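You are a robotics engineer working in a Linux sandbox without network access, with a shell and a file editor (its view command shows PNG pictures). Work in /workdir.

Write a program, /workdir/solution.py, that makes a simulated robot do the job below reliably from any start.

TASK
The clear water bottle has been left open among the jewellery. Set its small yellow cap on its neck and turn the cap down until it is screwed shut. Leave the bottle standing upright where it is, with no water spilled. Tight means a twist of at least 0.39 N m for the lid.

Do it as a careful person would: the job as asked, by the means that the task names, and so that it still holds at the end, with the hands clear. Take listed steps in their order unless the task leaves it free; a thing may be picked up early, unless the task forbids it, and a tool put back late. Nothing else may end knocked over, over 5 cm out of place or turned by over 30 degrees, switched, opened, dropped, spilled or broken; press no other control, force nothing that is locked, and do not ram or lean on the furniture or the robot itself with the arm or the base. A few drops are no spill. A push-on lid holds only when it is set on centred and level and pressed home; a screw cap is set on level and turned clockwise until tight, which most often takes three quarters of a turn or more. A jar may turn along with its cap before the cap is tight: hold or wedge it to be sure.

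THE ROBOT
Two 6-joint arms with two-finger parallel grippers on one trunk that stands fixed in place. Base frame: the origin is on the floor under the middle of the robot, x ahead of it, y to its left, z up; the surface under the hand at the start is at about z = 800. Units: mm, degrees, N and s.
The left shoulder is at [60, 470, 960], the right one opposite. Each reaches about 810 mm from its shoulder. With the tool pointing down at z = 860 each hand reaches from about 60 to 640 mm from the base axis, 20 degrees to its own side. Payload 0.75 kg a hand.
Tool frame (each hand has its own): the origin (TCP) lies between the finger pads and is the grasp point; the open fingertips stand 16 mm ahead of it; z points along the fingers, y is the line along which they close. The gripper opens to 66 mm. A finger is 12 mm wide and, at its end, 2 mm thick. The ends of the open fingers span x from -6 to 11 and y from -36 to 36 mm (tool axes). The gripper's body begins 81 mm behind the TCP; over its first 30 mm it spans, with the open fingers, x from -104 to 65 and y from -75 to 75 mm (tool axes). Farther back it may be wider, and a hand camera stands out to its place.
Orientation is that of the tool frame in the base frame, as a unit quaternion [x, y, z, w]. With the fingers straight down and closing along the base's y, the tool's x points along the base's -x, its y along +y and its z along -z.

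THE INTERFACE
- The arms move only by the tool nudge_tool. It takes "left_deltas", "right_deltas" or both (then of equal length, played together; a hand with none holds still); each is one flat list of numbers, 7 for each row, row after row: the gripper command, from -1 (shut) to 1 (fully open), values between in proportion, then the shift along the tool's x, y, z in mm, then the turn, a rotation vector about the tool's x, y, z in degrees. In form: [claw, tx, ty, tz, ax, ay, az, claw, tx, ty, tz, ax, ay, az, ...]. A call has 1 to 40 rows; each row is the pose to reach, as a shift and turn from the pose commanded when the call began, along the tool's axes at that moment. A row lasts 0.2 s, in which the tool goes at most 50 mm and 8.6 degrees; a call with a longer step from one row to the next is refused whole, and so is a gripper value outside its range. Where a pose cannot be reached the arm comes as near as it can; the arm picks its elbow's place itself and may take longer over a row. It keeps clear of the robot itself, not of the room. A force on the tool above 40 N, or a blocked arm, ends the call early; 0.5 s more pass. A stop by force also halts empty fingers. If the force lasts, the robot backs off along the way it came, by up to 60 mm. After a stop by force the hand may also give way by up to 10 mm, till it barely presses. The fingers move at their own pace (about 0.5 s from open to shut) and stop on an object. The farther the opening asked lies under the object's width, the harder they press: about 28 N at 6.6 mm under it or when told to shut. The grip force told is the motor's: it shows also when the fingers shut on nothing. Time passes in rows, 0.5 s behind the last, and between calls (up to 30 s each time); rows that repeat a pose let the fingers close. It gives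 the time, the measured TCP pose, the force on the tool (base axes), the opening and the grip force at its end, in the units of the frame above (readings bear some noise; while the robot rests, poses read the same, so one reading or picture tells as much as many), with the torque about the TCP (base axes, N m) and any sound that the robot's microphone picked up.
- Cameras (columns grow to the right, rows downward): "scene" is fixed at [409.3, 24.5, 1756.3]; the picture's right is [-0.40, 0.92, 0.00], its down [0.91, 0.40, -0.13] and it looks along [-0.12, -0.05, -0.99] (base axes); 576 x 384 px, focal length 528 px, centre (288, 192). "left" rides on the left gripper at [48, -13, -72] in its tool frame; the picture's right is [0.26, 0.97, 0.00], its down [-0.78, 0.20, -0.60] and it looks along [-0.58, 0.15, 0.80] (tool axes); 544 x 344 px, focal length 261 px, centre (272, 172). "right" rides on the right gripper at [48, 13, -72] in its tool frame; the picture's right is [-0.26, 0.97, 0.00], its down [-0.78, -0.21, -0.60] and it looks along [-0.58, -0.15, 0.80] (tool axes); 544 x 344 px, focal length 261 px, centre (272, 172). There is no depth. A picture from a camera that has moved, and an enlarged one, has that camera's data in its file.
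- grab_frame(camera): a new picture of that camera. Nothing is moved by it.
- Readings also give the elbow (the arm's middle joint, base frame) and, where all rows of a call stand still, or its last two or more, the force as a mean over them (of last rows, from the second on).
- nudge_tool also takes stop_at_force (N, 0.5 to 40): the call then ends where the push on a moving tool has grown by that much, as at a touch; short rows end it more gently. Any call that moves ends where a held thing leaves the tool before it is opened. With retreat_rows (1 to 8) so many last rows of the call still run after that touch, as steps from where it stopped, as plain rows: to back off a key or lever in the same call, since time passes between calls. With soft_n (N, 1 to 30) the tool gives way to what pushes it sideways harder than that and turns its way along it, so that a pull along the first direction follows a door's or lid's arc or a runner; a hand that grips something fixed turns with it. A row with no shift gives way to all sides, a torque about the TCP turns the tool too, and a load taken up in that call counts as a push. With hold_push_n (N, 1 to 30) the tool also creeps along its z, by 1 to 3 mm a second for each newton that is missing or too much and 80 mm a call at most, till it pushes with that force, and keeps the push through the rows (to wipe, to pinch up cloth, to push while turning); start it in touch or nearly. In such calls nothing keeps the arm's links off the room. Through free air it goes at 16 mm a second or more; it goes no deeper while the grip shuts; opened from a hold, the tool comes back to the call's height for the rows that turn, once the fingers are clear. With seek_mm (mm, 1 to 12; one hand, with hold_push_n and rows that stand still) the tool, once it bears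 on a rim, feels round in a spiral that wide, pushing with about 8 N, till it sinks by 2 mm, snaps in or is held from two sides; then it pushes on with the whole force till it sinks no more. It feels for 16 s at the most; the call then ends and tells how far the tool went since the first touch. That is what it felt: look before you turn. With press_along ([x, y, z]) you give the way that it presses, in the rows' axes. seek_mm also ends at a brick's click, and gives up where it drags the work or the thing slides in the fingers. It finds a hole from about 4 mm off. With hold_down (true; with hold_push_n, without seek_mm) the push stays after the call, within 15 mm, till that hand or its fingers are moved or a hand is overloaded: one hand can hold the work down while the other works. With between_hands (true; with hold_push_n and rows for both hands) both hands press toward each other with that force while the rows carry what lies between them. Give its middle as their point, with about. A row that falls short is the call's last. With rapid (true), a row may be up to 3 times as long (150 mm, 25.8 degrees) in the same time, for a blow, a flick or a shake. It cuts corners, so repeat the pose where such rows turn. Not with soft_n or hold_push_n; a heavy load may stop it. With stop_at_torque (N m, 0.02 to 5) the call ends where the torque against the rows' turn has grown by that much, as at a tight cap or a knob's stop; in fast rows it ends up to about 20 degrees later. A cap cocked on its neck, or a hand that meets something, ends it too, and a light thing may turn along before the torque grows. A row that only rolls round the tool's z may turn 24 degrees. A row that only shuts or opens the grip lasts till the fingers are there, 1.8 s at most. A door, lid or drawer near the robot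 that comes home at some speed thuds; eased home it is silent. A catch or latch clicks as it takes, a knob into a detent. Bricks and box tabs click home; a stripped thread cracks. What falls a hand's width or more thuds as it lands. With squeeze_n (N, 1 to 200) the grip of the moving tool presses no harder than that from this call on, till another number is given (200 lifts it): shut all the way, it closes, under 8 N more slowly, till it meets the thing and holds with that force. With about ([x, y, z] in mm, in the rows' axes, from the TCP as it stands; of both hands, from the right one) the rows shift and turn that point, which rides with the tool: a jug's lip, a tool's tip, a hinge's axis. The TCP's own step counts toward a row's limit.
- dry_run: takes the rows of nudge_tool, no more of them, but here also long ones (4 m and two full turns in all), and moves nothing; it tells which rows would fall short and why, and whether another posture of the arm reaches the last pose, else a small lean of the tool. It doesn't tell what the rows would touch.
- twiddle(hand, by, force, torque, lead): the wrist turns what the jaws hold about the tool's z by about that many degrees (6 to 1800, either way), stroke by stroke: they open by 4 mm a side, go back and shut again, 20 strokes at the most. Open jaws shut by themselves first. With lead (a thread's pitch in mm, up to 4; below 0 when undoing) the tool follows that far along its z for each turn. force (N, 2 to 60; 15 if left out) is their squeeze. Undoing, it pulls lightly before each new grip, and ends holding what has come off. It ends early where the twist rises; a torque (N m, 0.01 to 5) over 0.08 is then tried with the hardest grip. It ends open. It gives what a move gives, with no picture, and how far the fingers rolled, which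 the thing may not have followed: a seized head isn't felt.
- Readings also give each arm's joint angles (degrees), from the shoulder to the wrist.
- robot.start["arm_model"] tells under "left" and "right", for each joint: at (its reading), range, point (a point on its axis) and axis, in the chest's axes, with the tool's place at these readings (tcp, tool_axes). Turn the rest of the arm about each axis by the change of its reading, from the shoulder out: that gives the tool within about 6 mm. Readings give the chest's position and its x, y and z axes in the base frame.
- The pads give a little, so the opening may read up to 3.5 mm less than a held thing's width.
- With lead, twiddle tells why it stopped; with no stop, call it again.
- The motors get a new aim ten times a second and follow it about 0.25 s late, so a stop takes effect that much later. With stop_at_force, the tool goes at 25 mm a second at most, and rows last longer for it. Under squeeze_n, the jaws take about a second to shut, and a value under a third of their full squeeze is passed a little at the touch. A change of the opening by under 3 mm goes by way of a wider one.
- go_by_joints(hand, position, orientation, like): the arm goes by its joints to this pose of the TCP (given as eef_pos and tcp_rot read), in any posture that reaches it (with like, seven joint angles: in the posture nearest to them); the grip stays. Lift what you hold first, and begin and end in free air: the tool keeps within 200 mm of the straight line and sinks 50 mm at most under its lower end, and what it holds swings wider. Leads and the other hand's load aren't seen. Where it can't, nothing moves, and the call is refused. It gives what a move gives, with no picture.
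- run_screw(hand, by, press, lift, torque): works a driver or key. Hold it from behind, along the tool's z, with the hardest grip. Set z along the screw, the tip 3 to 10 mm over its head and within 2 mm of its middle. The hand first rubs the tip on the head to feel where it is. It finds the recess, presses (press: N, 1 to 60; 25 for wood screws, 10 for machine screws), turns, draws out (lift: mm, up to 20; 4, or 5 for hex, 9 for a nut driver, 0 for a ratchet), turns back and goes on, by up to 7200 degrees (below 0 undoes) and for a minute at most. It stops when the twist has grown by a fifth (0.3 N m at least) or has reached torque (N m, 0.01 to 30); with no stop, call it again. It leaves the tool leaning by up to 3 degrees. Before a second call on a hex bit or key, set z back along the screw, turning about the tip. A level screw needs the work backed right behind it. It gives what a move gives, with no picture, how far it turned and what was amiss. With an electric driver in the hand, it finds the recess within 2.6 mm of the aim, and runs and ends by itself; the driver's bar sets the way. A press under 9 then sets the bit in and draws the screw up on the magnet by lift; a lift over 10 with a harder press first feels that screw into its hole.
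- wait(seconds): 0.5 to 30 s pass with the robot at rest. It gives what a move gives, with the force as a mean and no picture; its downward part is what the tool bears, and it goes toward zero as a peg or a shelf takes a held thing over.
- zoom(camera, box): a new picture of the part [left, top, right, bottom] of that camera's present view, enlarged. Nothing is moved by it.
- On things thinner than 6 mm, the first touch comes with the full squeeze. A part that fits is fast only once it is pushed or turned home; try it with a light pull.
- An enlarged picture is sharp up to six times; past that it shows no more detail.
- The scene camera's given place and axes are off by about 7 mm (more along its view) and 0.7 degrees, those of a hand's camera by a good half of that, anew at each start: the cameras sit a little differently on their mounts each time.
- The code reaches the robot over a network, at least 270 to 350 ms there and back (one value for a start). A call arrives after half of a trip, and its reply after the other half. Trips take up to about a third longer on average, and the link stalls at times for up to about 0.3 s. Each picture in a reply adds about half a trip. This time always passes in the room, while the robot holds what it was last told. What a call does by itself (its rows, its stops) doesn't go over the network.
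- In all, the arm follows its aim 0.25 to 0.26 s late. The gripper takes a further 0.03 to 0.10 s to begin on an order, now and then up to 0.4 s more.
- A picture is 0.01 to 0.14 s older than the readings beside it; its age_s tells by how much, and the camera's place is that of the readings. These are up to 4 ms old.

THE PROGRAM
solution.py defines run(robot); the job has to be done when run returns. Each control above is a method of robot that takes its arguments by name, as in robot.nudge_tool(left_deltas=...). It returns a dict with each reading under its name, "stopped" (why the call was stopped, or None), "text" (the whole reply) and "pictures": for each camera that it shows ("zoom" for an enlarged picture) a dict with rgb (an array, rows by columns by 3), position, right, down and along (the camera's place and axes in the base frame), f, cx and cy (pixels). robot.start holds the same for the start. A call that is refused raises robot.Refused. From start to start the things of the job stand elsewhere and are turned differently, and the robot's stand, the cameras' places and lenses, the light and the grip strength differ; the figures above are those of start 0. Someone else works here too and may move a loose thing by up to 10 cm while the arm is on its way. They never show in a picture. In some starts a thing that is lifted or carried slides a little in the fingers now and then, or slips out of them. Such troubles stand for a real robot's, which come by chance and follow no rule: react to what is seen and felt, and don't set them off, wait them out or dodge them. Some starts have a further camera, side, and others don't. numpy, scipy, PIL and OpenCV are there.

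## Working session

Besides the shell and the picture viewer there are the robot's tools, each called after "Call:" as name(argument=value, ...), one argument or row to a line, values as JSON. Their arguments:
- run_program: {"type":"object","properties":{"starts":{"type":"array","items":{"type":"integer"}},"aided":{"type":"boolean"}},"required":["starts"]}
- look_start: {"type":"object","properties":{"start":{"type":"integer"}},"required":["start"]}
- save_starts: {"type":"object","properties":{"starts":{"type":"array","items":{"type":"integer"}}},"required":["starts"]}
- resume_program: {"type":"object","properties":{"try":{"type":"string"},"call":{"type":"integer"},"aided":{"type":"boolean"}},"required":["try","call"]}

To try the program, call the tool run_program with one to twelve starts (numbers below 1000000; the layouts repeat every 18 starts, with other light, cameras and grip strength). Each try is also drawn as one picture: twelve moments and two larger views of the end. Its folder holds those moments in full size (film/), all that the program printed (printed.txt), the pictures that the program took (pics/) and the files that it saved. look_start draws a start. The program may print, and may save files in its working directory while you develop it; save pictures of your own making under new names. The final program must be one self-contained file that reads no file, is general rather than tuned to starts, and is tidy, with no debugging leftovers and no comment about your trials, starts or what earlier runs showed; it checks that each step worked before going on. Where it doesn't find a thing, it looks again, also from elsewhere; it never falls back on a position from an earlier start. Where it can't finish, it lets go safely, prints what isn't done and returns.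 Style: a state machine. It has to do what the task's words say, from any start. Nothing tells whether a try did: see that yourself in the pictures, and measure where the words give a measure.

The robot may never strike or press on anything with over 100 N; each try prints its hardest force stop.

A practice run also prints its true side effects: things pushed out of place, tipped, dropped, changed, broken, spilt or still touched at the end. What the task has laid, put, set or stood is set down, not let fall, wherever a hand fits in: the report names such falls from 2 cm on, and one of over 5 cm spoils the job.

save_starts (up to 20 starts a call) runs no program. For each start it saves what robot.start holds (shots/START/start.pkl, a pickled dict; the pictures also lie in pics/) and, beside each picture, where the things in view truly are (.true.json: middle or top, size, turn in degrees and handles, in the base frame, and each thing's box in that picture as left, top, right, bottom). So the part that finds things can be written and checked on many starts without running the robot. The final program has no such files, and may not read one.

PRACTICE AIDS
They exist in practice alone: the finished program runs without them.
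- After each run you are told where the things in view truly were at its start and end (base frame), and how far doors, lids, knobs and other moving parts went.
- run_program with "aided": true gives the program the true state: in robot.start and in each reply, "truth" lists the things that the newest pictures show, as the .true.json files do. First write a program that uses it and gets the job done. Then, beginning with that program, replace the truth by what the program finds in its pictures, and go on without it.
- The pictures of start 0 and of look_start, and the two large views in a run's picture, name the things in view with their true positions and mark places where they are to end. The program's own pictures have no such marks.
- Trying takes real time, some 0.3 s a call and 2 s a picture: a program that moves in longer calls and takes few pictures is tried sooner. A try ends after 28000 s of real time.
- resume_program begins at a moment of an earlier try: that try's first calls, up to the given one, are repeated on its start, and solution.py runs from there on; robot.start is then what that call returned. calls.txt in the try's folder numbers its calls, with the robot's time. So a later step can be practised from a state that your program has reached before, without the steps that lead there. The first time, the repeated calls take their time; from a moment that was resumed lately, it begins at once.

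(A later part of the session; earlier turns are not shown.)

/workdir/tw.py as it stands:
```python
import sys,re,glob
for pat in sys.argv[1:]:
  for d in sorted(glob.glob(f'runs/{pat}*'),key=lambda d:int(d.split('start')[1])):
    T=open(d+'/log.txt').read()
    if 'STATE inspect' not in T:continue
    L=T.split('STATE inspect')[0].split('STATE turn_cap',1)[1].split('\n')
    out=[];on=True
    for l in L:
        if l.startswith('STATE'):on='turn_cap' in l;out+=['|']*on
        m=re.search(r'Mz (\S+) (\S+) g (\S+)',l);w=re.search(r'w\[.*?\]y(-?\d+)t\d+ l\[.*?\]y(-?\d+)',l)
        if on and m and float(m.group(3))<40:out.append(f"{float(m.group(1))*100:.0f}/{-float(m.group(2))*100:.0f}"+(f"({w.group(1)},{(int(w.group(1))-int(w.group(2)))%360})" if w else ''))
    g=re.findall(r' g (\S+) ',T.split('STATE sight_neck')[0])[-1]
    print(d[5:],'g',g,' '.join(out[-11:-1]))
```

Call:
run_program(
  starts=[1003,2024,3511,4700,9001,15016,23456,48212,77777,123457,500002,900005],
  aided=true,
)

```text
start 1003: the program ran to its end; ended at 364 s after 237 calls; force stops 0; side effects: none; picture: runs/028_start1003/film.png
truly, at the start (base frame, mm): water bottle middle [581.0, 111.0, 906.0], turned 51.0 degrees; lid middle [420.0, -80.0, 806.0], turned -90.0 degrees
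truly, at the end (base frame, mm): water bottle middle [581.0, 113.0, 906.0], turned 53.0 degrees; lid middle [581.0, 113.0, 1010.0], turned -8.0 degrees; rose gold marquise ring middle [580.0, -359.0, 820.0], turned -88.0 degrees; dull gold band middle [585.0, 305.0, 805.0], turned -80.0 degrees; scale tare key middle [548.0, 414.0, 819.0], slid to -0.0 (shut 0.0, open 2.0); green ring dish middle [600.0, 290.0, 809.0], turned -90.0 degrees; rose gold butterfly bracelet chain middle [649.0, -220.0, 844.0]
truly, parts that move: scale tare key slides from 0 (shut) to 2 (open) mm: -0 at the start, -0 to -0 on the way, -0 at the end; cleaner start key slides from 0 (shut) to 2 (open) mm: -0 at the start, -0 to -0 on the way, -0 at the end; cleaner lid turns from 0 (shut) to 105 (open) degrees: -0 at the start, -0 to -0 on the way, -0 at the end
Done: the cap is screwed home, turned 280 degrees to 0.60 N m.

start 2024: the program ran to its end; ended at 253 s after 164 calls; force stops 0; side effects: none; picture: runs/028_start2024/film.png
truly, at the start (base frame, mm): water bottle middle [469.0, 62.0, 907.0], turned -119.0 degrees; lid middle [370.0, -30.0, 806.0], turned -90.0 degrees; rose gold butterfly bracelet middle [599.0, -132.0, 854.0], turned -88.0 degrees; rose gold butterfly bracelet chain middle [596.0, -93.0, 844.0]; rose gold knot ring middle [559.0, -241.0, 820.0], turned -91.0 degrees; rose gold marquise ring middle [530.0, -309.0, 820.0], turned -88.0 degrees; cleaning drawer middle [403.0, 140.0, 699.0], slid to 0.0 (shut 0.0, open 280.0); silver knot ring middle [581.0, -240.0, 820.0], turned -92.0 degrees
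truly, at the end (base frame, mm): water bottle middle [471.0, 62.0, 907.0], turned -119.0 degrees; lid middle [469.0, 63.0, 1010.0], turned -30.0 degrees; rose gold marquise ring middle [530.0, -309.0, 820.0], turned -88.0 degrees; gold bar ring middle [510.0, -373.0, 820.0], turned -91.0 degrees; rose gold knot ring middle [559.0, -241.0, 820.0], turned -91.0 degrees; pearl sprig ring middle [552.0, -309.0, 820.0], turned -88.0 degrees; rose gold bar ring middle [531.0, -374.0, 820.0], turned -91.0 degrees; silver knot ring middle [581.0, -240.0, 820.0], turned -92.0 degrees; rose gold butterfly bracelet middle [599.0, -132.0, 854.0], turned -88.0 degrees; rose gold spiral ring middle [573.0, -308.0, 819.0], turned -88.0 degrees; shell ring tray middle [564.0, -309.0, 811.0], turned -88.0 degrees; rose gold wreath ring middle [552.0, -372.0, 819.0], turned -91.0 degrees; wreath ring tray middle [545.0, -375.0, 811.0], turned -91.0 degrees; rose gold blossom ring middle [602.0, -242.0, 819.0], turned -91.0 degrees; white shell ring middle [594.0, -308.0, 819.0], turned -88.0 degrees; dull gold band middle [535.0, 355.0, 805.0], turned -80.0 degrees
truly, parts that move: cleaning drawer slides from 0 (shut) to 280 (open) mm: 0 at the start, 0 to 0 on the way, 0 at the end; cleaner start key slides from 0 (shut) to 2 (open) mm: -0 at the start, -0 to -0 on the way, -0 at the end
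Done: the cap is screwed home, turned 283 degrees to 0.51 N m.

start 3511: the program ran to its end; ended at 282 s after 182 calls; force stops 0; side effects: none; picture: runs/028_start3511/film.png
truly, at the start (base frame, mm): water bottle middle [410.0, 25.0, 906.0], turned -62.0 degrees; lid middle [370.0, -80.0, 806.0], turned -90.0 degrees; rose gold butterfly bracelet chain middle [596.0, -143.0, 844.0]; rose gold butterfly bracelet chain middle [599.0, -220.0, 844.0]; rose gold knot ring middle [559.0, -291.0, 820.0], turned -91.0 degrees; bracelet display block middle [618.0, -182.0, 827.0], turned -90.0 degrees; silver butterfly bracelet chain middle [636.0, -219.0, 846.0]; knot ring tray middle [594.0, -292.0, 811.0], turned -91.0 degrees; shell ring tray middle [564.0, -359.0, 811.0], turned -88.0 degrees
truly, at the end (base frame, mm): water bottle middle [412.0, 26.0, 906.0], turned -59.0 degrees; lid middle [412.0, 26.0, 1010.0], turned -60.0 degrees; rose gold marquise ring middle [529.0, -360.0, 820.0], turned -88.0 degrees; rose gold knot ring middle [559.0, -291.0, 820.0], turned -91.0 degrees; rose gold butterfly bracelet chain middle [599.0, -220.0, 844.0]; dull gold band middle [535.0, 305.0, 805.0], turned -80.0 degrees; pearl sprig ring middle [552.0, -359.0, 820.0], turned -88.0 degrees; scale tare key middle [498.0, 414.0, 819.0], slid to -0.0 (shut 0.0, open 2.0); green ring dish middle [550.0, 290.0, 809.0], turned -90.0 degrees; gold bar ring middle [510.0, -423.0, 820.0], turned -91.0 degrees; dull silver twist ring middle [562.0, 272.0, 805.0], turned -30.0 degrees; rose gold spiral ring middle [572.0, -358.0, 819.0], turned -88.0 degrees; rose gold bar ring middle [531.0, -424.0, 820.0], turned -91.0 degrees; shell ring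 tray middle [564.0, -359.0, 811.0], turned -88.0 degrees; knot ring tray middle [594.0, -292.0, 811.0], turned -91.0 degrees; silver butterfly bracelet chain middle [636.0, -219.0, 846.0]
truly, parts that move: scale tare key slides from 0 (shut) to 2 (open) mm: -0 at the start, -0 to -0 on the way, -0 at the end; cleaner start key slides from 0 (shut) to 2 (open) mm: -0 at the start, -0 to -0 on the way, -0 at the end
Done: the cap is screwed home, turned 305 degrees to 0.59 N m.

start 4700: the program ran to its end; ended at 290 s after 201 calls; force stops 0; side effects: none; picture: runs/028_start4700/film.png
truly, at the start (base frame, mm): water bottle middle [528.0, 60.0, 906.0], turned -178.0 degrees; lid middle [370.0, -130.0, 806.0], turned -90.0 degrees; green ring dish middle [550.0, 240.0, 809.0], turned -90.0 degrees
truly, at the end (base frame, mm): water bottle middle [529.0, 63.0, 906.0], turned 174.0 degrees; lid middle [529.0, 63.0, 1010.0], turned -13.0 degrees; scale tare key middle [498.0, 364.0, 819.0], slid to -0.0 (shut 0.0, open 2.0); dull gold band middle [535.0, 255.0, 805.0], turned -80.0 degrees; green ring dish middle [550.0, 240.0, 809.0], turned -90.0 degrees; rose gold marquise ring middle [530.0, -409.0, 820.0], turned -88.0 degrees; dull silver twist ring middle [562.0, 222.0, 805.0], turned -30.0 degrees; silver knot ring middle [581.0, -340.0, 820.0], turned -92.0 degrees; pearl sprig ring middle [552.0, -408.0, 820.0], turned -88.0 degrees; bracelet display block middle [618.0, -232.0, 827.0], turned -90.0 degrees; knot ring tray middle [594.0, -342.0, 811.0], turned -91.0 degrees; rose gold spiral ring middle [573.0, -408.0, 819.0], turned -88.0 degrees; jewellery scale middle [545.0, 400.0, 811.0], turned -90.0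 degrees; shell ring tray middle [564.0, -409.0, 811.0], turned -88.0 degrees
truly, parts that move: scale tare key slides from 0 (shut) to 2 (open) mm: -0 at the start, -0 to -0 on the way, -0 at the end; cleaner start key slides from 0 (shut) to 2 (open) mm: -0 at the start, -0 to -0 on the way, -0 at the end; cleaner lid turns from 0 (shut) to 105 (open) degrees: -0 at the start, -0 to -0 on the way, -0 at the end
Done: the cap is screwed home, turned 295 degrees to 0.61 N m.

start 9001: the program ran to its end; ended at 259 s after 175 calls; force stops 0; side effects: none; picture: runs/028_start9001/film.png
truly, at the start (base frame, mm): water bottle middle [410.0, 25.0, 906.0], turned -62.0 degrees; lid middle [370.0, -80.0, 806.0], turned -90.0 degrees
truly, at the end (base frame, mm): water bottle middle [411.0, 27.0, 906.0], turned -65.0 degrees; lid middle [411.0, 27.0, 1010.0], turned -71.0 degrees; rose gold marquise ring middle [529.0, -360.0, 820.0], turned -88.0 degrees; rose gold butterfly bracelet chain middle [599.0, -220.0, 844.0]; pearl sprig ring middle [552.0, -359.0, 820.0], turned -88.0 degrees; dull gold band middle [535.0, 305.0, 805.0], turned -80.0 degrees; gold bar ring middle [510.0, -423.0, 820.0], turned -91.0 degrees; scale tare key middle [498.0, 414.0, 819.0], slid to -0.0 (shut 0.0, open 2.0); green ring dish middle [550.0, 290.0, 809.0], turned -90.0 degrees; dull silver twist ring middle [562.0, 272.0, 805.0], turned -30.0 degrees; rose gold spiral ring middle [572.0, -358.0, 819.0], turned -88.0 degrees; rose gold bar ring middle [531.0, -424.0, 820.0], turned -91.0 degrees; shell ring tray middle [564.0, -359.0, 811.0], turned -88.0 degrees; knot ring tray middle [594.0, -292.0, 811.0], turned -91.0 degrees; bracelet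 display block middle [618.0, -182.0, 827.0], turned -90.0 degrees; rose gold wreath ring middle [552.0, -422.0, 819.0], turned -91.0 degrees
truly, parts that move: scale tare key slides from 0 (shut) to 2 (open) mm: -0 at the start, -0 to -0 on the way, -0 at the end; cleaning drawer slides from 0 (shut) to 280 (open) mm: 0 at the start, 0 to 0 on the way, 0 at the end; cleaner start key slides from 0 (shut) to 2 (open) mm: -0 at the start, -0 to -0 on the way, -0 at the end
Done: the cap is screwed home, turned 294 degrees to 0.52 N m.

start 15016: the program ran to its end; ended at 244 s after 161 calls; force stops 0; side effects: none; picture: runs/028_start15016/film.png
truly, at the start (base frame, mm): water bottle middle [449.0, -99.0, 906.0], turned -120.0 degrees; lid middle [370.0, -130.0, 806.0], turned -90.0 degrees; rose gold butterfly bracelet chain middle [596.0, -193.0, 844.0]; cleaning drawer middle [403.0, 40.0, 699.0], slid to 0.0 (shut 0.0, open 280.0); bracelet display block middle [618.0, -232.0, 827.0], turned -90.0 degrees
truly, at the end (base frame, mm): water bottle middle [450.0, -103.0, 906.0], turned -130.0 degrees; lid middle [450.0, -103.0, 1010.0], turned 12.0 degrees; scale tare key middle [498.0, 364.0, 819.0], slid to -0.0 (shut 0.0, open 2.0); dull gold band middle [535.0, 255.0, 805.0], turned -80.0 degrees; green ring dish middle [550.0, 240.0, 809.0], turned -90.0 degrees; dull silver twist ring middle [562.0, 222.0, 805.0], turned -30.0 degrees; rose gold marquise ring middle [530.0, -409.0, 820.0], turned -88.0 degrees; silver knot ring middle [581.0, -340.0, 820.0], turned -92.0 degrees; jewellery scale middle [545.0, 400.0, 811.0], turned -90.0 degrees; pearl sprig ring middle [552.0, -408.0, 820.0], turned -88.0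 degrees; bracelet display block middle [618.0, -232.0, 827.0], turned -90.0 degrees; silver butterfly bracelet chain middle [636.0, -269.0, 846.0]
truly, parts that move: cleaning drawer slides from 0 (shut) to 280 (open) mm: 0 at the start, 0 to 0 on the way, 0 at the end; scale tare key slides from 0 (shut) to 2 (open) mm: -0 at the start, -0 to -0 on the way, -0 at the end
Done: the cap is screwed home, turned 287 degrees to 0.46 N m.

start 23456: the program ran to its end; ended at 252 s after 169 calls; force stops 0; side effects: none; picture: runs/028_start23456/film.png
truly, at the start (base frame, mm): water bottle middle [528.0, 60.0, 906.0], turned -178.0 degrees; lid middle [370.0, -130.0, 806.0], turned -90.0 degrees; rose gold butterfly bracelet chain middle [596.0, -193.0, 844.0]; green ring dish middle [550.0, 240.0, 809.0], turned -90.0 degrees; rose gold butterfly bracelet middle [599.0, -232.0, 854.0], turned -88.0 degrees
truly, at the end (base frame, mm): water bottle middle [527.0, 63.0, 906.0], turned 178.0 degrees; lid middle [527.0, 63.0, 1010.0], turned 9.0 degrees; scale tare key middle [498.0, 364.0, 819.0], slid to -0.0 (shut 0.0, open 2.0); rose gold butterfly bracelet middle [599.0, -232.0, 854.0], turned -88.0 degrees; dull gold band middle [535.0, 255.0, 805.0], turned -80.0 degrees; rose gold butterfly bracelet chain middle [596.0, -193.0, 844.0]; rose gold butterfly bracelet chain middle [599.0, -270.0, 844.0]; rose gold knot ring middle [559.0, -341.0, 820.0], turned -91.0 degrees; green ring dish middle [550.0, 240.0, 809.0], turned -90.0 degrees; rose gold marquise ring middle [530.0, -409.0, 820.0], turned -88.0 degrees; dull silver twist ring middle [562.0, 222.0, 805.0], turned -30.0 degrees; silver knot ring middle [581.0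, -340.0, 820.0], turned -92.0 degrees; silver butterfly bracelet middle [636.0, -231.0, 854.0], turned -88.0 degrees; pearl sprig ring middle [552.0, -408.0, 820.0], turned -88.0 degrees; bracelet display block middle [618.0, -232.0, 827.0], turned -90.0 degrees; jewellery scale middle [545.0, 400.0, 811.0], turned -90.0 degrees
truly, parts that move: scale tare key slides from 0 (shut) to 2 (open) mm: -0 at the start, -0 to -0 on the way, -0 at the end; cleaner start key slides from 0 (shut) to 2 (open) mm: -0 at the start, -0 to -0 on the way, -0 at the end; cleaner lid turns from 0 (shut) to 105 (open) degrees: -0 at the start, -0 to -0 on the way, -0 at the end
Done: the cap is screwed home, turned 274 degrees to 0.51 N m.

start 48212: the program ran to its end; ended at 227 s after 160 calls; force stops 0; side effects: none; picture: runs/028_start48212/film.png
truly, at the start (base frame, mm): water bottle middle [469.0, 62.0, 907.0], turned -119.0 degrees; lid middle [370.0, -30.0, 806.0], turned -90.0 degrees; rose gold knot ring middle [559.0, -241.0, 820.0], turned -91.0 degrees; bracelet display block middle [618.0, -132.0, 827.0], turned -90.0 degrees; dull gold band middle [535.0, 355.0, 805.0], turned -80.0 degrees
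truly, at the end (base frame, mm): water bottle middle [468.0, 63.0, 907.0], turned -119.0 degrees; lid middle [466.0, 63.0, 1010.0], turned -36.0 degrees; rose gold marquise ring middle [529.0, -310.0, 820.0], turned -88.0 degrees; gold bar ring middle [510.0, -373.0, 820.0], turned -91.0 degrees; rose gold knot ring middle [559.0, -241.0, 820.0], turned -91.0 degrees; pearl sprig ring middle [552.0, -309.0, 820.0], turned -88.0 degrees; rose gold bar ring middle [531.0, -374.0, 820.0], turned -91.0 degrees; rose gold butterfly bracelet chain middle [599.0, -170.0, 844.0]; shell ring tray middle [564.0, -309.0, 811.0], turned -88.0 degrees; rose gold wreath ring middle [552.0, -373.0, 819.0], turned -91.0 degrees; wreath ring tray middle [545.0, -375.0, 811.0], turned -91.0 degrees; dull gold band middle [535.0, 355.0, 805.0], turned -80.0 degrees; white shell ring middle [593.0, -309.0, 819.0], turned -88.0 degrees; knot ring tray middle [594.0, -242.0, 811.0], turned -91.0 degrees; gold wreath ring middle [573.0, -373.0, 819.0], turned -91.0 degrees; green ring dish middle [550.0, 340.0, 809.0], turned -90.0 degrees
truly, parts that move: scale tare key slides from 0 (shut) to 2 (open) mm: -0 at the start, -0 to -0 on the way, -0 at the end; cleaning drawer slides from 0 (shut) to 280 (open) mm: 0 at the start, 0 to 0 on the way, 0 at the end; cleaner start key slides from 0 (shut) to 2 (open) mm: -0 at the start, -0 to -0 on the way, -0 at the end
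Done: the cap is screwed home, turned 287 degrees to 0.49 N m.

start 77777: the program ran to its end; ended at 254 s after 160 calls; force stops 0; side effects: none; picture: runs/028_start77777/film.png
truly, at the start (base frame, mm): water bottle middle [443.0, 82.0, 906.0], turned 32.0 degrees; lid middle [370.0, -30.0, 806.0], turned -90.0 degrees; rose gold butterfly bracelet middle [599.0, -132.0, 854.0], turned -88.0 degrees; rose gold butterfly bracelet chain middle [599.0, -170.0, 844.0]
truly, at the end (base frame, mm): water bottle middle [445.0, 85.0, 906.0], turned 33.0 degrees; lid middle [445.0, 85.0, 1010.0], turned -30.0 degrees; rose gold marquise ring middle [530.0, -309.0, 820.0], turned -88.0 degrees; gold bar ring middle [510.0, -373.0, 820.0], turned -91.0 degrees; pearl sprig ring middle [552.0, -308.0, 820.0], turned -88.0 degrees; rose gold bar ring middle [531.0, -373.0, 820.0], turned -91.0 degrees; rose gold butterfly bracelet chain middle [599.0, -170.0, 844.0]; rose gold butterfly bracelet middle [599.0, -132.0, 854.0], turned -88.0 degrees; dull gold band middle [535.0, 355.0, 805.0], turned -80.0 degrees; shell ring tray middle [564.0, -309.0, 811.0], turned -88.0 degrees; green ring dish middle [550.0, 340.0, 809.0], turned -90.0 degrees; rose gold wreath ring middle [552.0, -372.0, 819.0], turned -91.0 degrees; dull silver twist ring middle [562.0, 322.0, 805.0], turned -30.0 degrees; wreath ring tray middle [545.0, -375.0, 811.0], turned -91.0 degrees; knot ring tray middle [594.0, -242.0, 811.0], turned -91.0 degrees; gold wreath ring middle [573.0, -373.0, 819.0], turned -91.0 degrees
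truly, parts that move: cleaner start key slides from 0 (shut) to 2 (open) mm: -0 at the start, -0 to -0 on the way, -0 at the end
Done: the cap is screwed home, turned 271 degrees to 0.50 N m.

start 123457: the program ran to its end; ended at 335 s after 220 calls; force stops 0; side effects: none; picture: runs/028_start123457/film.png
truly, at the start (base frame, mm): water bottle middle [581.0, 111.0, 906.0], turned 51.0 degrees; lid middle [420.0, -80.0, 806.0], turned -90.0 degrees; dull gold band middle [585.0, 305.0, 805.0], turned -80.0 degrees; green ring dish middle [600.0, 290.0, 809.0], turned -90.0 degrees
truly, at the end (base frame, mm): water bottle middle [581.0, 112.0, 906.0], turned 45.0 degrees; lid middle [581.0, 112.0, 1010.0], turned 30.0 degrees; rose gold marquise ring middle [579.0, -360.0, 820.0], turned -88.0 degrees; rose gold butterfly bracelet middle [649.0, -182.0, 854.0], turned -88.0 degrees; scale tare key middle [548.0, 414.0, 819.0], slid to -0.0 (shut 0.0, open 2.0); dull gold band middle [585.0, 305.0, 805.0], turned -80.0 degrees; rose gold butterfly bracelet chain middle [649.0, -220.0, 844.0]; gold bar ring middle [560.0, -423.0, 820.0], turned -91.0 degrees
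truly, parts that move: scale tare key slides from 0 (shut) to 2 (open) mm: -0 at the start, -0 to -0 on the way, -0 at the end; cleaner start key slides from 0 (shut) to 2 (open) mm: -0 at the start, -0 to -0 on the way, -0 at the end; cleaner lid turns from 0 (shut) to 105 (open) degrees: -0 at the start, -0 to -0 on the way, -0 at the end
Done: the cap is screwed home, turned 279 degrees to 0.61 N m.

start 500002: the program ran to its end; ended at 251 s after 164 calls; force stops 0; side effects: none; picture: runs/028_start500002/film.png
truly, at the start (base frame, mm): water bottle middle [486.0, 126.0, 906.0], turned 85.0 degrees; lid middle [370.0, -80.0, 806.0], turned -90.0 degrees
truly, at the end (base frame, mm): water bottle middle [487.0, 127.0, 906.0], turned 85.0 degrees; lid middle [487.0, 127.0, 1010.0], turned -11.0 degrees; rose gold marquise ring middle [529.0, -360.0, 820.0], turned -88.0 degrees; pearl sprig ring middle [552.0, -359.0, 820.0], turned -88.0 degrees; gold bar ring middle [510.0, -423.0, 820.0], turned -91.0 degrees; dull gold band middle [535.0, 305.0, 805.0], turned -80.0 degrees; scale tare key middle [498.0, 414.0, 819.0], slid to -0.0 (shut 0.0, open 2.0); green ring dish middle [550.0, 290.0, 809.0], turned -90.0 degrees; rose gold bar ring middle [531.0, -424.0, 820.0], turned -91.0 degrees; rose gold spiral ring middle [572.0, -358.0, 819.0], turned -88.0 degrees; dull silver twist ring middle [562.0, 272.0, 805.0], turned -30.0 degrees; shell ring tray middle [564.0, -359.0, 811.0], turned -88.0 degrees; knot ring tray middle [594.0, -292.0, 811.0], turned -91.0 degrees; rose gold wreath ring middle [552.0, -422.0, 819.0], turned -91.0 degrees; bracelet display block middle [618.0, -182.0, 827.0], turned -90.0 degrees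; white shell ring middle [593.0, -359.0, 819.0], turned -88.0 degrees
truly, parts that move: scale tare key slides from 0 (shut) to 2 (open) mm: -0 at the start, -0 to -0 on the way, -0 at the end; cleaner start key slides from 0 (shut) to 2 (open) mm: -0 at the start, -0 to -0 on the way, -0 at the end; cleaner lid turns from 0 (shut) to 105 (open) degrees: -0 at the start, -0 to -0 on the way, -0 at the end
Done: the cap is screwed home, turned 294 degrees to 0.41 N m.

start 900005: the program ran to its end; ended at 349 s after 256 calls; force stops 0; side effects: none; picture: runs/028_start900005/film.png
truly, at the start (base frame, mm): water bottle middle [618.0, 89.0, 906.0], turned 115.0 degrees; lid middle [370.0, -80.0, 806.0], turned -90.0 degrees; dull gold band middle [535.0, 305.0, 805.0], turned -80.0 degrees; green ring dish middle [550.0, 290.0, 809.0], turned -90.0 degrees; dull silver twist ring middle [562.0, 272.0, 805.0], turned -30.0 degrees; scale tare key middle [498.0, 414.0, 819.0], slid to -0.0 (shut 0.0, open 2.0); rose gold butterfly bracelet middle [599.0, -182.0, 854.0], turned -88.0 degrees
truly, at the end (base frame, mm): water bottle middle [618.0, 89.0, 906.0], turned 104.0 degrees; lid middle [618.0, 89.0, 1010.0], turned -1.0 degrees; rose gold marquise ring middle [530.0, -359.0, 820.0], turned -88.0 degrees; rose gold butterfly bracelet middle [599.0, -182.0, 854.0], turned -88.0 degrees; dull gold band middle [535.0, 305.0, 805.0], turned -80.0 degrees; pearl sprig ring middle [552.0, -358.0, 820.0], turned -88.0 degrees; gold bar ring middle [510.0, -423.0, 820.0], turned -91.0 degrees; scale tare key middle [498.0, 414.0, 819.0], slid to -0.0 (shut 0.0, open 2.0); green ring dish middle [550.0, 290.0, 809.0], turned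 -90.0 degrees; dull silver twist ring middle [562.0, 272.0, 805.0], turned -30.0 degrees; rose gold spiral ring middle [573.0, -358.0, 819.0], turned -88.0 degrees; rose gold bar ring middle [531.0, -423.0, 820.0], turned -91.0 degrees; shell ring tray middle [564.0, -359.0, 811.0], turned -88.0 degrees; silver butterfly bracelet middle [636.0, -181.0, 854.0], turned -88.0 degrees; knot ring tray middle [594.0, -292.0, 811.0], turned -91.0 degrees; rose gold wreath ring middle [552.0, -422.0, 819.0], turned -91.0 degrees
truly, parts that move: scale tare key slides from 0 (shut) to 2 (open) mm: -0 at the start, -0 to -0 on the way, -0 at the end; cleaner start key slides from 0 (shut) to 2 (open) mm: -0 at the start, -0 to -0 on the way, -0 at the end; cleaner lid turns from 0 (shut) to 105 (open) degrees: -0 at the start, -0 to -0 on the way, -0 at the end
Done: the cap is screwed home, turned 319 degrees to 0.55 N m.
```

```bash
cd /workdir && python sm.py 028 | cut -c1-190 && python an2.py 028 && python tw.py 028_start500002 028_start15016
```

```text
start1003  STD rt*8 OK | w[581, 111] d0,2 yaw2 tilt1 MISS 0 oor 0 stop 0 seek 1 over 6 F36 H ['10.4'] | 280 degrees to 0.60 N m.
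start2024  STD rt*4 OK | w[469, 62] d2,0 yaw0 tilt2 MISS 0 oor 0 stop 0 seek 0 over 3 F24 H ['10.4'] | 283 degrees to 0.51 N m.
start3511  STD rt*4 OK | w[410, 25] d2,1 yaw3 tilt1 MISS 1 oor 1 stop 0 seek 1 over 8 F26 H ['10.4'] | 305 degrees to 0.59 N m.
start4700  STD rt*3 r rt*2 OK | w[528, 60] d1,3 yaw-8 tilt1 MISS 0 oor 0 stop 1 seek 1 over 5 F31 H ['10.6'] | 295 degrees to 0.61 N m.
start9001  STD rt*4 OK | w[410, 25] d1,2 yaw-3 tilt1 MISS 0 oor 0 stop 1 seek 1 over 5 F31 H ['10.6'] | 294 degrees to 0.52 N m.
start15016  STD rt*4 OK | w[449, -99] d1,-4 yaw-10 tilt1 MISS 0 oor 0 stop 1 seek 1 over 4 F23 H ['10.4'] | 287 degrees to 0.46 N m.
start23456  STD rt*4 OK | w[528, 60] d-1,3 yaw-4 tilt1 MISS 0 oor 0 stop 1 seek 1 over 5 F32 H ['10.4'] | 274 degrees to 0.51 N m.
start48212  STD rt*4 OK | w[469, 62] d-1,1 yaw0 tilt2 MISS 1 oor 0 stop 0 seek 0 over 3 F23 H ['10.4'] | 287 degrees to 0.49 N m.
start77777  STD rt*4 OK | w[443, 82] d2,3 yaw1 tilt2 MISS 1 oor 0 stop 0 seek 1 over 5 F24 H ['10.6'] | 271 degrees to 0.50 N m.
start123457  STD rt*2 r rt*4 OK | w[581, 111] d0,1 yaw-6 tilt1 MISS 0 oor 0 stop 1 seek 1 over 4 F25 H ['10.6'] | 279 degrees to 0.61 N m.
start500002  STD rt*4 OK | w[486, 126] d1,1 yaw0 tilt2 MISS 1 oor 0 stop 1 seek 1 over 4 F26 H ['10.4'] | 294 degrees to 0.41 N m.
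start900005  STD rt*9 OK | w[618, 89] d0,0 yaw-11 tilt1 MISS 0 oor 0 stop 0 seek 0 over 3 F32 H ['10.4'] | 319 degrees to 0.55 N m.
 1 028_start3511 end 284 free 0.17/0.05 min -0.01 th0 264 wind 20 last 0.84/0.57
 1 028_start9001 end 279 free 0.16/0.03 min -0.05 th0 260 wind 19 last 0.64/0.60
 2 028_start23456 end 262 free 0.16/0.04 min 0.01 th0 244 wind 18 last 0.83/0.39
 2 028_start4700 end 277 free 0.15/0.02 min -0.01 th0 256 wind 21 last 0.79/0.66
 4 028_start15016 end 267 free 0.16/0.03 min -0.01 th0 248 wind 19 last 0.69/0.41
 5 028_start900005 end 266 free 0.23/0.05 min 0.03 th0 248 wind 18 last 0.99/0.45
 8 028_start2024 end 278 free 0.14/0.06 min 0.03 th0 260 wind 18 last 0.80/0.49
 8 028_start48212 end 280 free 0.15/0.06 min 0.01 th0 260 wind 20 last 0.77/0.48
13 028_start1003 end 280 free 0.33/0.04 min 0.12 th0 255 wind 25 last 1.04/0.66
13 028_start123457 end 278 free 0.21/-0.00 min -0.01 th0 258 wind 20 last 0.87/0.56
16 028_start500002 end 279 free 0.18/0.06 min 0.02 th0 264 wind 15 last 0.76/0.36
17 028_start77777 end 263 free 0.18/-0.03 min -0.02 th0 246 wind 17 last 0.76/0.43
028_start500002 g 50.4 | 17/8(86,63) 20/3(86,74) 43/23(86,84) 53/20(86,88) 60/33(85,91) 75/36(85,95) 73/36(85,96) 76/32(85,96) 75/41(85,96)
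028_start15016 g 49.6 32/8(-121,197) 40/-1(-121,197) | 61/18(-121,207) 68/19(-122,210) 73/19(-124,211) 86/27(-125,214) 89/48(-126,216) 60/40(-126,219) 78/41(-129,219)
```

```bash
cd /workdir && wc -l main.py && sed -n 1,420p main.py
```

```text
1239 main.py
"""Screw the yellow cap onto the open water bottle, which stays where it stands.

The arm nearer to the bottle (the capper) takes the cap with its hand leaning, sets it on the
neck and turns it in strokes about the bottle's axis.  The other arm (the holder) holds the
bottle by its shoulder.  The arms' readings are off by more than the cap's play, so each hand
is steered by what its own camera sees.  Units: mm, degrees, N, N m.
"""
from collections import Counter, namedtuple
from functools import partial

import cv2
import numpy as np
from scipy.ndimage import map_coordinates
from scipy.optimize import least_squares
from scipy.spatial.transform import Rotation

UP = np.array([0.0, 0.0, 1.0])

# The things.  A profile lists (radius, height over the middle).
TABLE = 800.0
WORK_AREA = np.array([(200.0, -520.0), (800.0, 520.0)])
CAP_PROFILE = np.array([(15.5, -6.5), (16.0, -5.9), (16.0, -5.2), (15.5, 3.9), (15.05, 5.2),
                        (14.35, 6.05), (13.1, 6.5)])
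RING_PROFILE = np.array([(15.35, -2.0), (15.35, 1.3), (14.8, 2.0)])  # yellow band on the neck
RING_BORE = 14.25
FLANGE_RADIUS = 16.4
INNER_EDGE_POINTS = 54
CAP_Z = TABLE + 6.5
RING_Z = TABLE + 199.5
BOTTLE_HEIGHTS = TABLE + np.array([135.0, 190.0, 235.0, 300.0])
BOTTLE_RADII = np.array([32.0, 17.0, 17.0, -60.0])

# Heights of the cap's middle over the ring's.
ON_RIM = 20.5
ON_THREAD = 16.0
SCREWED_HOME = 11.6

# The arms and hands.  Points are in the tool's frame.
UPPER_ARM, FOREARM, WRIST_TO_TCP = 306.0, 300.0, 200.0
FULL_REACH = 604.0          # from the shoulder to the wrist
LOWEST_ELBOW = 50.0         # over the shoulder
EASY_REACH = 588.0
STROKE_REACH = 552.0        # farther out, the joints' friction reads as a force that stops the arm
LEAN = 45.0
TRAVEL_Z = 1085.0
MEETING_PLACE = np.array([280.0, 0.0, 1160.0])
PICK_POINT = np.array([4.8, 0.0, 11.2])
TURN_POINT = np.array([5.5, 0.0, 9.8])
HOLD_BELOW_RING = 41.0
HOLD_WIDTH = 51.0           # of the bottle's shoulder there
SHOULDER_TAPER = 0.65       # mm of width for each mm down
HANDS_APART = 80.0          # least angle between the two hands round the bottle
HAND_BOXES = [((-8, 12), 40, (-20, 16)), ((-20, 30), 62, (-81, -20)), ((-35, 65), 75, (-115, -72)),
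              ((-135, -35), 28, (-135, -78)), ((-45, 45), 45, (-240, -115))]
# Friction holds each joint until its aim is PLAY beyond the middle, which SAG tells.
PLAY = np.array([0.16, 1.05, 0.65, 0.22, 0.33, 0.22])
SAG = np.array([0.0, -0.7, 0.0, 0.0, -0.2, 0.0])

# Twists beyond what the wrists read while the cap runs freely.
TIGHT = 0.39
TWIST_AIM = 0.48
TWIST_RISING = 0.18


# ---------------------------------------------------------------- geometry

def norm(v):
    return float(np.linalg.norm(v))


def unit(v):
    return np.asarray(v, float) / norm(v)


def rotation(vector):
    return Rotation.from_rotvec(vector, degrees=True).as_matrix()


def rotation_vector(matrix):
    return Rotation.from_matrix(matrix).as_rotvec(degrees=True)


def angle_between(a, b):
    return float(np.degrees(np.arctan2(norm(np.cross(a, b)), a @ b)))


def aligning(a, b):
    """The least rotation that takes direction a to direction b."""
    axis = np.cross(a, b)
    return rotation(axis / (norm(axis) + 1e-12) * angle_between(a, b))


def bearing(v):
    return float(np.degrees(np.arctan2(v[1], v[0])))


def ahead(heading):
    return rotation(UP * heading)[:, 0]


def attitude(heading, lean):
    """Tool axes with the fingers leaning from straight down toward a heading, closing level."""
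    return rotation(UP * heading) @ rotation([0, 180 - lean, 0])


def at_height(point, z):
    return np.array([point[0], point[1], z])


def level_span(length, rise):
    return float(np.sqrt(max(length ** 2 - rise ** 2, 0.0)))


def frame_about(axis, toward):
    x = unit(toward - axis * (toward @ axis))
    return np.c_[x, np.cross(axis, x), axis]


def circle(radius, z, degrees):
    a = np.radians(degrees)
    return np.c_[radius * np.cos(a), radius * np.sin(a), np.full(len(a), z)]


def best_first(scored):
    return sorted(scored, key=lambda entry: -entry[0])


def lattice(*ticks):
    return np.stack(np.meshgrid(*ticks), -1).reshape(-1, len(ticks))


def normals_of(tangents):
    return np.c_[tangents[:, 1], -tangents[:, 0]] / np.linalg.norm(tangents, axis=1)[:, None]


def bottle_clearance(position, axes, bottle):
    """The level gap between a hand at this pose and the bottle."""
    hull = np.concatenate([lattice(np.linspace(*x, 5), np.linspace(-y, y, 7), np.linspace(*z, 4))
                           for x, y, z in HAND_BOXES]) @ axes.T + position
    radii = np.interp(hull[:, 2], BOTTLE_HEIGHTS, BOTTLE_RADII)
    return float(np.min(np.linalg.norm(hull[:, :2] - bottle[:2], axis=1) - radii))


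# ---------------------------------------------------------------- seeing

Sighting = namedtuple("Sighting", "centre axis contrast fit over_ring", defaults=[None])


class View:
    """A picture with its camera."""

    def __init__(self, picture, shift=0.0):
        self.rgb = np.asarray(picture["rgb"], np.float32)
        self.position = np.asarray(picture["position"], float) + shift
        self.axes = np.c_[picture["right"], picture["down"], picture["along"]]
        self.f = float(picture["f"])
        self.middle = np.array([picture["cx"], picture["cy"]], float)
        self.size = np.array(self.rgb.shape[1::-1])

    def project(self, points):
        local = (points - self.position) @ self.axes
        return self.middle + self.f * local[..., :2] / np.maximum(local[..., 2:], 1.0)

    def ray(self, pixel):
        return unit(self.axes @ np.r_[(pixel - self.middle) / self.f, 1.0])

    def scale(self, point):
        """Pixels to the millimetre at a point."""
        return self.f / max((point - self.position) @ self.axes[:, 2], 10.0)

    def yellowness(self, blur):
        rgb = cv2.GaussianBlur(self.rgb, (0, 0), max(blur, 0.6))
        return 3 * (rgb[..., 1] - rgb[..., 2]) / (rgb.sum(-1) + 30)

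    def brightness(self, blur):
        return np.log(cv2.GaussianBlur(self.rgb.mean(-1), (0, 0), max(blur, 0.6)) + 5)


def sample(image, pixels):
    return map_coordinates(image, [pixels[..., 1] - 0.5, pixels[..., 0] - 0.5], order=1, cval=np.nan)


def step_between(image, inside, outside):
    return np.nan_to_num(sample(image, inside) - sample(image, outside))


def silhouette(view, profile, centre, frame, count=160):
    """Points (in the given frame) on a turned body's outline, and its normals in the picture."""
    surface = np.concatenate([circle(r, z, np.arange(0, 360, 3)) for r, z in profile])
    pixels = view.project(centre + surface @ frame.T)
    hull = cv2.convexHull(pixels.astype(np.float32), returnPoints=False).ravel()
    hull = np.r_[hull, hull[0]]
    sides = np.diff(pixels[hull], axis=0)
    length = np.r_[0, np.cumsum(np.linalg.norm(sides, axis=1))]
    marks = (np.arange(count) + 0.5) * length[-1] / count
    points = np.stack([np.interp(marks, length, column) for column in surface[hull].T], -1)
    return points, normals_of(sides[np.searchsorted(length, marks) - 1])


def cap_outline(view, centre, axis):
    frame = frame_about(axis, view.position - centre)
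    points, normals = silhouette(view, CAP_PROFILE, centre, frame)
    return points @ frame.T, normals


def ring_outline(view, centre, axis):
    """As much of the ring as the neck and its flange leave in sight: the inner edge, then the outer."""
    frame = frame_about(axis, view.position - centre)
    points, normals = silhouette(view, RING_PROFILE, centre, frame)
    steepness = unit(view.position - centre) @ axis
    from_above = steepness > 0.9
    visible = from_above | (points[:, 0] > -4)
    radius, z = RING_PROFILE[-1] if steepness > 0 else (FLANGE_RADIUS, RING_PROFILE[0, 1])
    radius, arc = (RING_BORE, 178) if from_above else (radius, 70)
    inner = circle(radius, z, np.linspace(-arc, arc, INNER_EDGE_POINTS))
    pixels = view.project(centre + inner @ frame.T)
    inward = normals_of(np.gradient(pixels, axis=0))
    inward *= np.sign(np.sum(inward * (view.project(centre + 2 * z * axis) - pixels)))
    return np.r_[inner, points[visible]] @ frame.T, np.r_[inward, normals[visible]]


def capped_neck_outline(height, view, centre, axis):
    """The cap together with the ring, over which it sits at this height."""
    cap, ring = cap_outline(view, centre, axis), ring_outline(view, centre - height * axis, axis)
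    return np.r_[cap[0], ring[0] - height * axis], np.r_[cap[1], ring[1]]


def on_cap_top(outline, points, axis):
    """Which points of an outline edge the cap's top, where glare may turn yellow into white."""
    return (points @ axis > 5) & (outline is not ring_outline)


def match_outline(view, outline, guess, axis, slack):
    """Slide an outline round a guess; give its best contrast and place at each depth, the best first."""
    scale, distance = view.scale(guess), norm(guess - view.position)
    yellow, bright = view.yellowness(0.5 * scale), view.brightness(0.5 * scale)
    frame = frame_about(unit(guess - view.position), view.axes[:, 0])
    ticks = np.arange(-slack, slack + 0.1, 1.1)
    shifts = lattice(ticks, ticks) @ frame[:, :2].T
    matches = []
    for depth in np.linspace(-slack, slack, 2 * round(slack / distance / 0.05) + 3)[1:-1] * 1.2:
        centre = guess + depth * frame[:, 2]
        points, normals = (a[::3] for a in outline(view, centre, axis))
        pixels = view.project(centre + shifts[:, None] + points)
        inside, outside = pixels - 0.8 * scale * normals, pixels + max(1.6 * scale, 1.8) * normals
        steps = step_between(yellow, inside, outside)
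        if frame[:, 2] @ axis > -0.8:
            top = on_cap_top(outline, points, axis)
            steps[:, top] += 0.5 * step_between(bright, inside[:, top], outside[:, top])
        scores = np.tanh(steps / 0.15).mean(1)
        matches.append((float(scores.max()), centre + shifts[scores.argmax()]))
    return best_first(matches)


def fit_outline(view, outline, centre, axis):
    """Draw an outline onto the picture's edges; give centre, axis and the share that fits."""
    scale, expected_axis = view.scale(centre), axis
    yellow, bright = view.yellowness(0.12 * scale), view.brightness(0.12 * scale)
    for span in (2.5, 2.0, 1.5, 1.2, 1.0, 0.8, 0.8):
        points, normals = outline(view, centre, axis)
        offsets = np.linspace(-1, 1, 61) * max(span * scale, 2.5)
        probes = view.project(centre + points)[:, None] + normals[:, None] * offsets[:, None]
        half = max(1.0, 0.2 * scale) * normals[:, None]
        steps = step_between(yellow, probes - half, probes + half)
        dimming = step_between(bright, probes - half, probes + half) * on_cap_top(outline, points, axis)[:, None]
        steps += dimming * (dimming.max(1) > 0.08)[:, None] * (1.0 if span < 1.3 else 0.5)
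        strength = steps.max(1)
        weights = np.clip(strength / (np.percentile(strength, 60) + 1e-6), 0, 1) * (strength > 0.03)
        edges = probes[np.arange(len(points)), steps.argmax(1)]
        tilts = frame_about(axis, view.axes @ [1.0, 0.3, 0.2])[:, :2]
        # The ring looks thicker or thinner with the light, so its inner edge may shift as a whole.
        loose = (np.arange(len(points)) < INNER_EDGE_POINTS) & (outline is ring_outline)

        def misses(change):
            moved = centre + change[:3] + points @ rotation(tilts @ change[3:5]).T
            return np.sum((view.project(moved) - edges) * normals, 1) / scale - change[5] * loose

        def residuals(change):
            miss, soft = misses(change), 0.15 * span
            tilt = np.degrees(rotation(tilts @ change[3:5]) @ axis - expected_axis)
            return np.r_[weights * np.sign(miss) * soft * np.sqrt(np.log1p((miss / soft) ** 2)),
                         0.02 * tilt, 0.002 * change[:3], 0.3 * change[5]]

        change = least_squares(residuals, np.zeros(6), method="lm", max_nfev=120).x
        fitting = (np.abs(misses(change)) < max(0.35, 1.2 / scale)) & (weights > 0.3)
        centre, axis = centre + change[:3], rotation(tilts @ change[3:5]) @ axis
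    return centre, axis, float(fitting.mean())


def best_of(sightings):
    return max(filter(None, sightings), key=lambda seen: seen.fit + 0.3 * seen.contrast, default=None)


def best_fit(view, outline, matches, axis):
    """The best sighting that grows out of some rough matches, or None."""
    sightings = []
    for contrast, place in matches:
        if contrast > max(0.22, 0.7 * matches[0][0]):
            centre, seen_axis, fit = fit_outline(view, outline, place, axis)
            contrast = match_outline(view, outline, centre, seen_axis, 1.1)[0][0]
            if fit > 0.45 and contrast > 0.22 and contrast + fit > 0.85:
                sightings.append(Sighting(centre, seen_axis, contrast, fit))
    return best_of(sightings)


def find(view, outline, guess, slack, axis=UP):
    """The cap or the ring within slack of a guess, or None."""
    seen = view and best_fit(view, outline, match_outline(view, outline, guess, axis, slack)[:4], axis)
    return seen if seen and norm(seen.centre - guess) < 1.7 * slack + 0.05 * norm(guess - view.position) else None


def find_loose_cap(view, guess, slack):
    """The cap within slack of a guess, or None.  It is overturned if its upper end is darker than its rim."""
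    cap = best_of(find(view, cap_outline, guess, slack, axis) for axis in (UP, -UP))
    if cap is None:
        return None
    frame = frame_about(cap.axis * np.sign(cap.axis[2]), view.position - cap.centre)
    middle, rim = (view.project(cap.centre + circle(radius, CAP_PROFILE[-1, 1], np.linspace(-arc, arc, 30)) @ frame.T)
                   for radius, arc in ((8, 174), (15, 50)))
    hollow = step_between(view.brightness(0.2 * view.scale(cap.centre)), rim, middle).mean() > 0.15
    return cap._replace(axis=-frame[:, 2] if hollow else frame[:, 2])


def find_cap_on_neck(view, guess, slack, axis):
    """The cap within slack of a guess, with its height over the ring below it, or None."""
    if view is None:
        return None
    matches = [match for height in (10.5, 12.0, 13.5, 16.0, 19.5)
               for match in match_outline(view, partial(capped_neck_outline, height), guess, axis, slack)[:2]]
    cap = best_fit(view, cap_outline, best_first(matches)[:5], axis)
    if cap is None or angle_between(cap.axis, axis) > 18:
        return None
    heights, frame = np.arange(9.0, 23.0, 0.2), frame_about(cap.axis, view.position - cap.centre)
    lower_edge = circle(*RING_PROFILE[0], np.linspace(-55, 55, 40)) @ frame.T
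    inside, outside = (view.project(cap.centre + lower_edge - (heights + step)[:, None, None] * cap.axis)
                       for step in (-0.8, 0.8))
    steps = step_between(view.yellowness(0.4 * view.scale(cap.centre)), inside, outside).mean(1)
    return cap._replace(over_ring=float(heights[steps.argmax()]) if steps.max() > 0.1 else None)


def likely_places(view, outline, z, count=4):
    """The places at height z in the work area that look most like an outline in a wide view."""
    yellow = view.yellowness(0.8)
    spots = cv2.GaussianBlur(cv2.morphologyEx(yellow, cv2.MORPH_TOPHAT, np.ones(
        (7, 7) if outline is ring_outline else (41, 41), np.uint8)) * np.clip(yellow, 0, None), (0, 0), 1.5)
    matches = []
    for _ in range(150):
        pixel = cv2.minMaxLoc(spots)[3]
        ray = view.ray(np.array(pixel) + 0.5)
        place = view.position + ray * (z - view.position[2]) / min(ray[2], -1e-3)
        cv2.circle(spots, pixel, max(5, int(14 * view.scale(place))), -1.0, -1)
        if np.all(place[:2] > WORK_AREA[0]) and np.all(place[:2] < WORK_AREA[1]):
            matches.append(match_outline(view, outline, place, UP, 19.0)[0])
            if len(matches) == 16:
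                break
    places = []
    for _, place in best_first(matches):
        if all(norm(place - other) > 15 for other in places):
            places.append(place)
    return places[:count]


def mount_error(view, position, axes, opening):
    """How far a hand's camera sits off its stated place (tool axes), told by the fingertips."""
    edge, onward, within = [], [], []
    for side in (-1, 1):
        near = np.array([7.5, side * opening / 2, 16.0])
        far, back = near - [10, 0, 0], near + [0, 2.2 * side, 0]
        for start, way in ((near, far - near), (far, [-3.3, 0, -25]), (back, [4.8, 7 * side, -20])):
            for share in np.linspace(0.15, 0.85, 10):
                edge.append(start + share * np.array(way))
                onward.append(edge[-1] + unit(way))
                within.append([2, side * (opening / 2 + 3), 6])
    edge, onward, within = (position + np.array(p) @ axes.T for p in (edge, onward, within))
    shift, score = np.zeros(3), 0.0
    for step, count, blur in ((2.0, 8, 3.0), (0.7, 4, 1.5), (0.2, 4, 0.8)):
        pixels = view.project(edge - shift)
        normals = normals_of(view.project(onward - shift) - pixels)
        normals *= 1.5 * blur * np.sign(np.sum(normals * (pixels - view.project(within - shift)), 1))[:, None]
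        ticks = step * np.arange(-count, count + 1)
        shifts = shift + lattice(ticks, ticks, ticks)
        pixels = view.project(edge - shifts[:, None])
        scores = np.tanh(step_between(view.brightness(blur), pixels + normals, pixels - normals) / 0.6).mean(1)
        shift, score = shifts[scores.argmax()], float(scores.max())
    return axes.T @ shift, score


# ---------------------------------------------------------------- the robot

class Stopped(Exception):
    """A move ended early."""


class GiveUp(Exception):
    """The job cannot be finished."""


class Link:
    """The robot with its newest readings.  A stop leaves both arms commanded to where they are."""

    def __init__(self, robot):
        self.robot = robot
        self.readings = dict(robot.start)
        self.arms = [Arm(self, "left"), Arm(self, "right")]

    def call(self, control, **arguments):
        reply = getattr(self.robot, control)(**arguments)
        self.readings.update(reply)
        if reply.get("stopped"):
            for arm in self.arms:
                arm.command = arm.pose
        return reply


class Camera:
    """A fixed camera."""

    aim_error = 0.012  # radians

    def __init__(self, link, name):
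```

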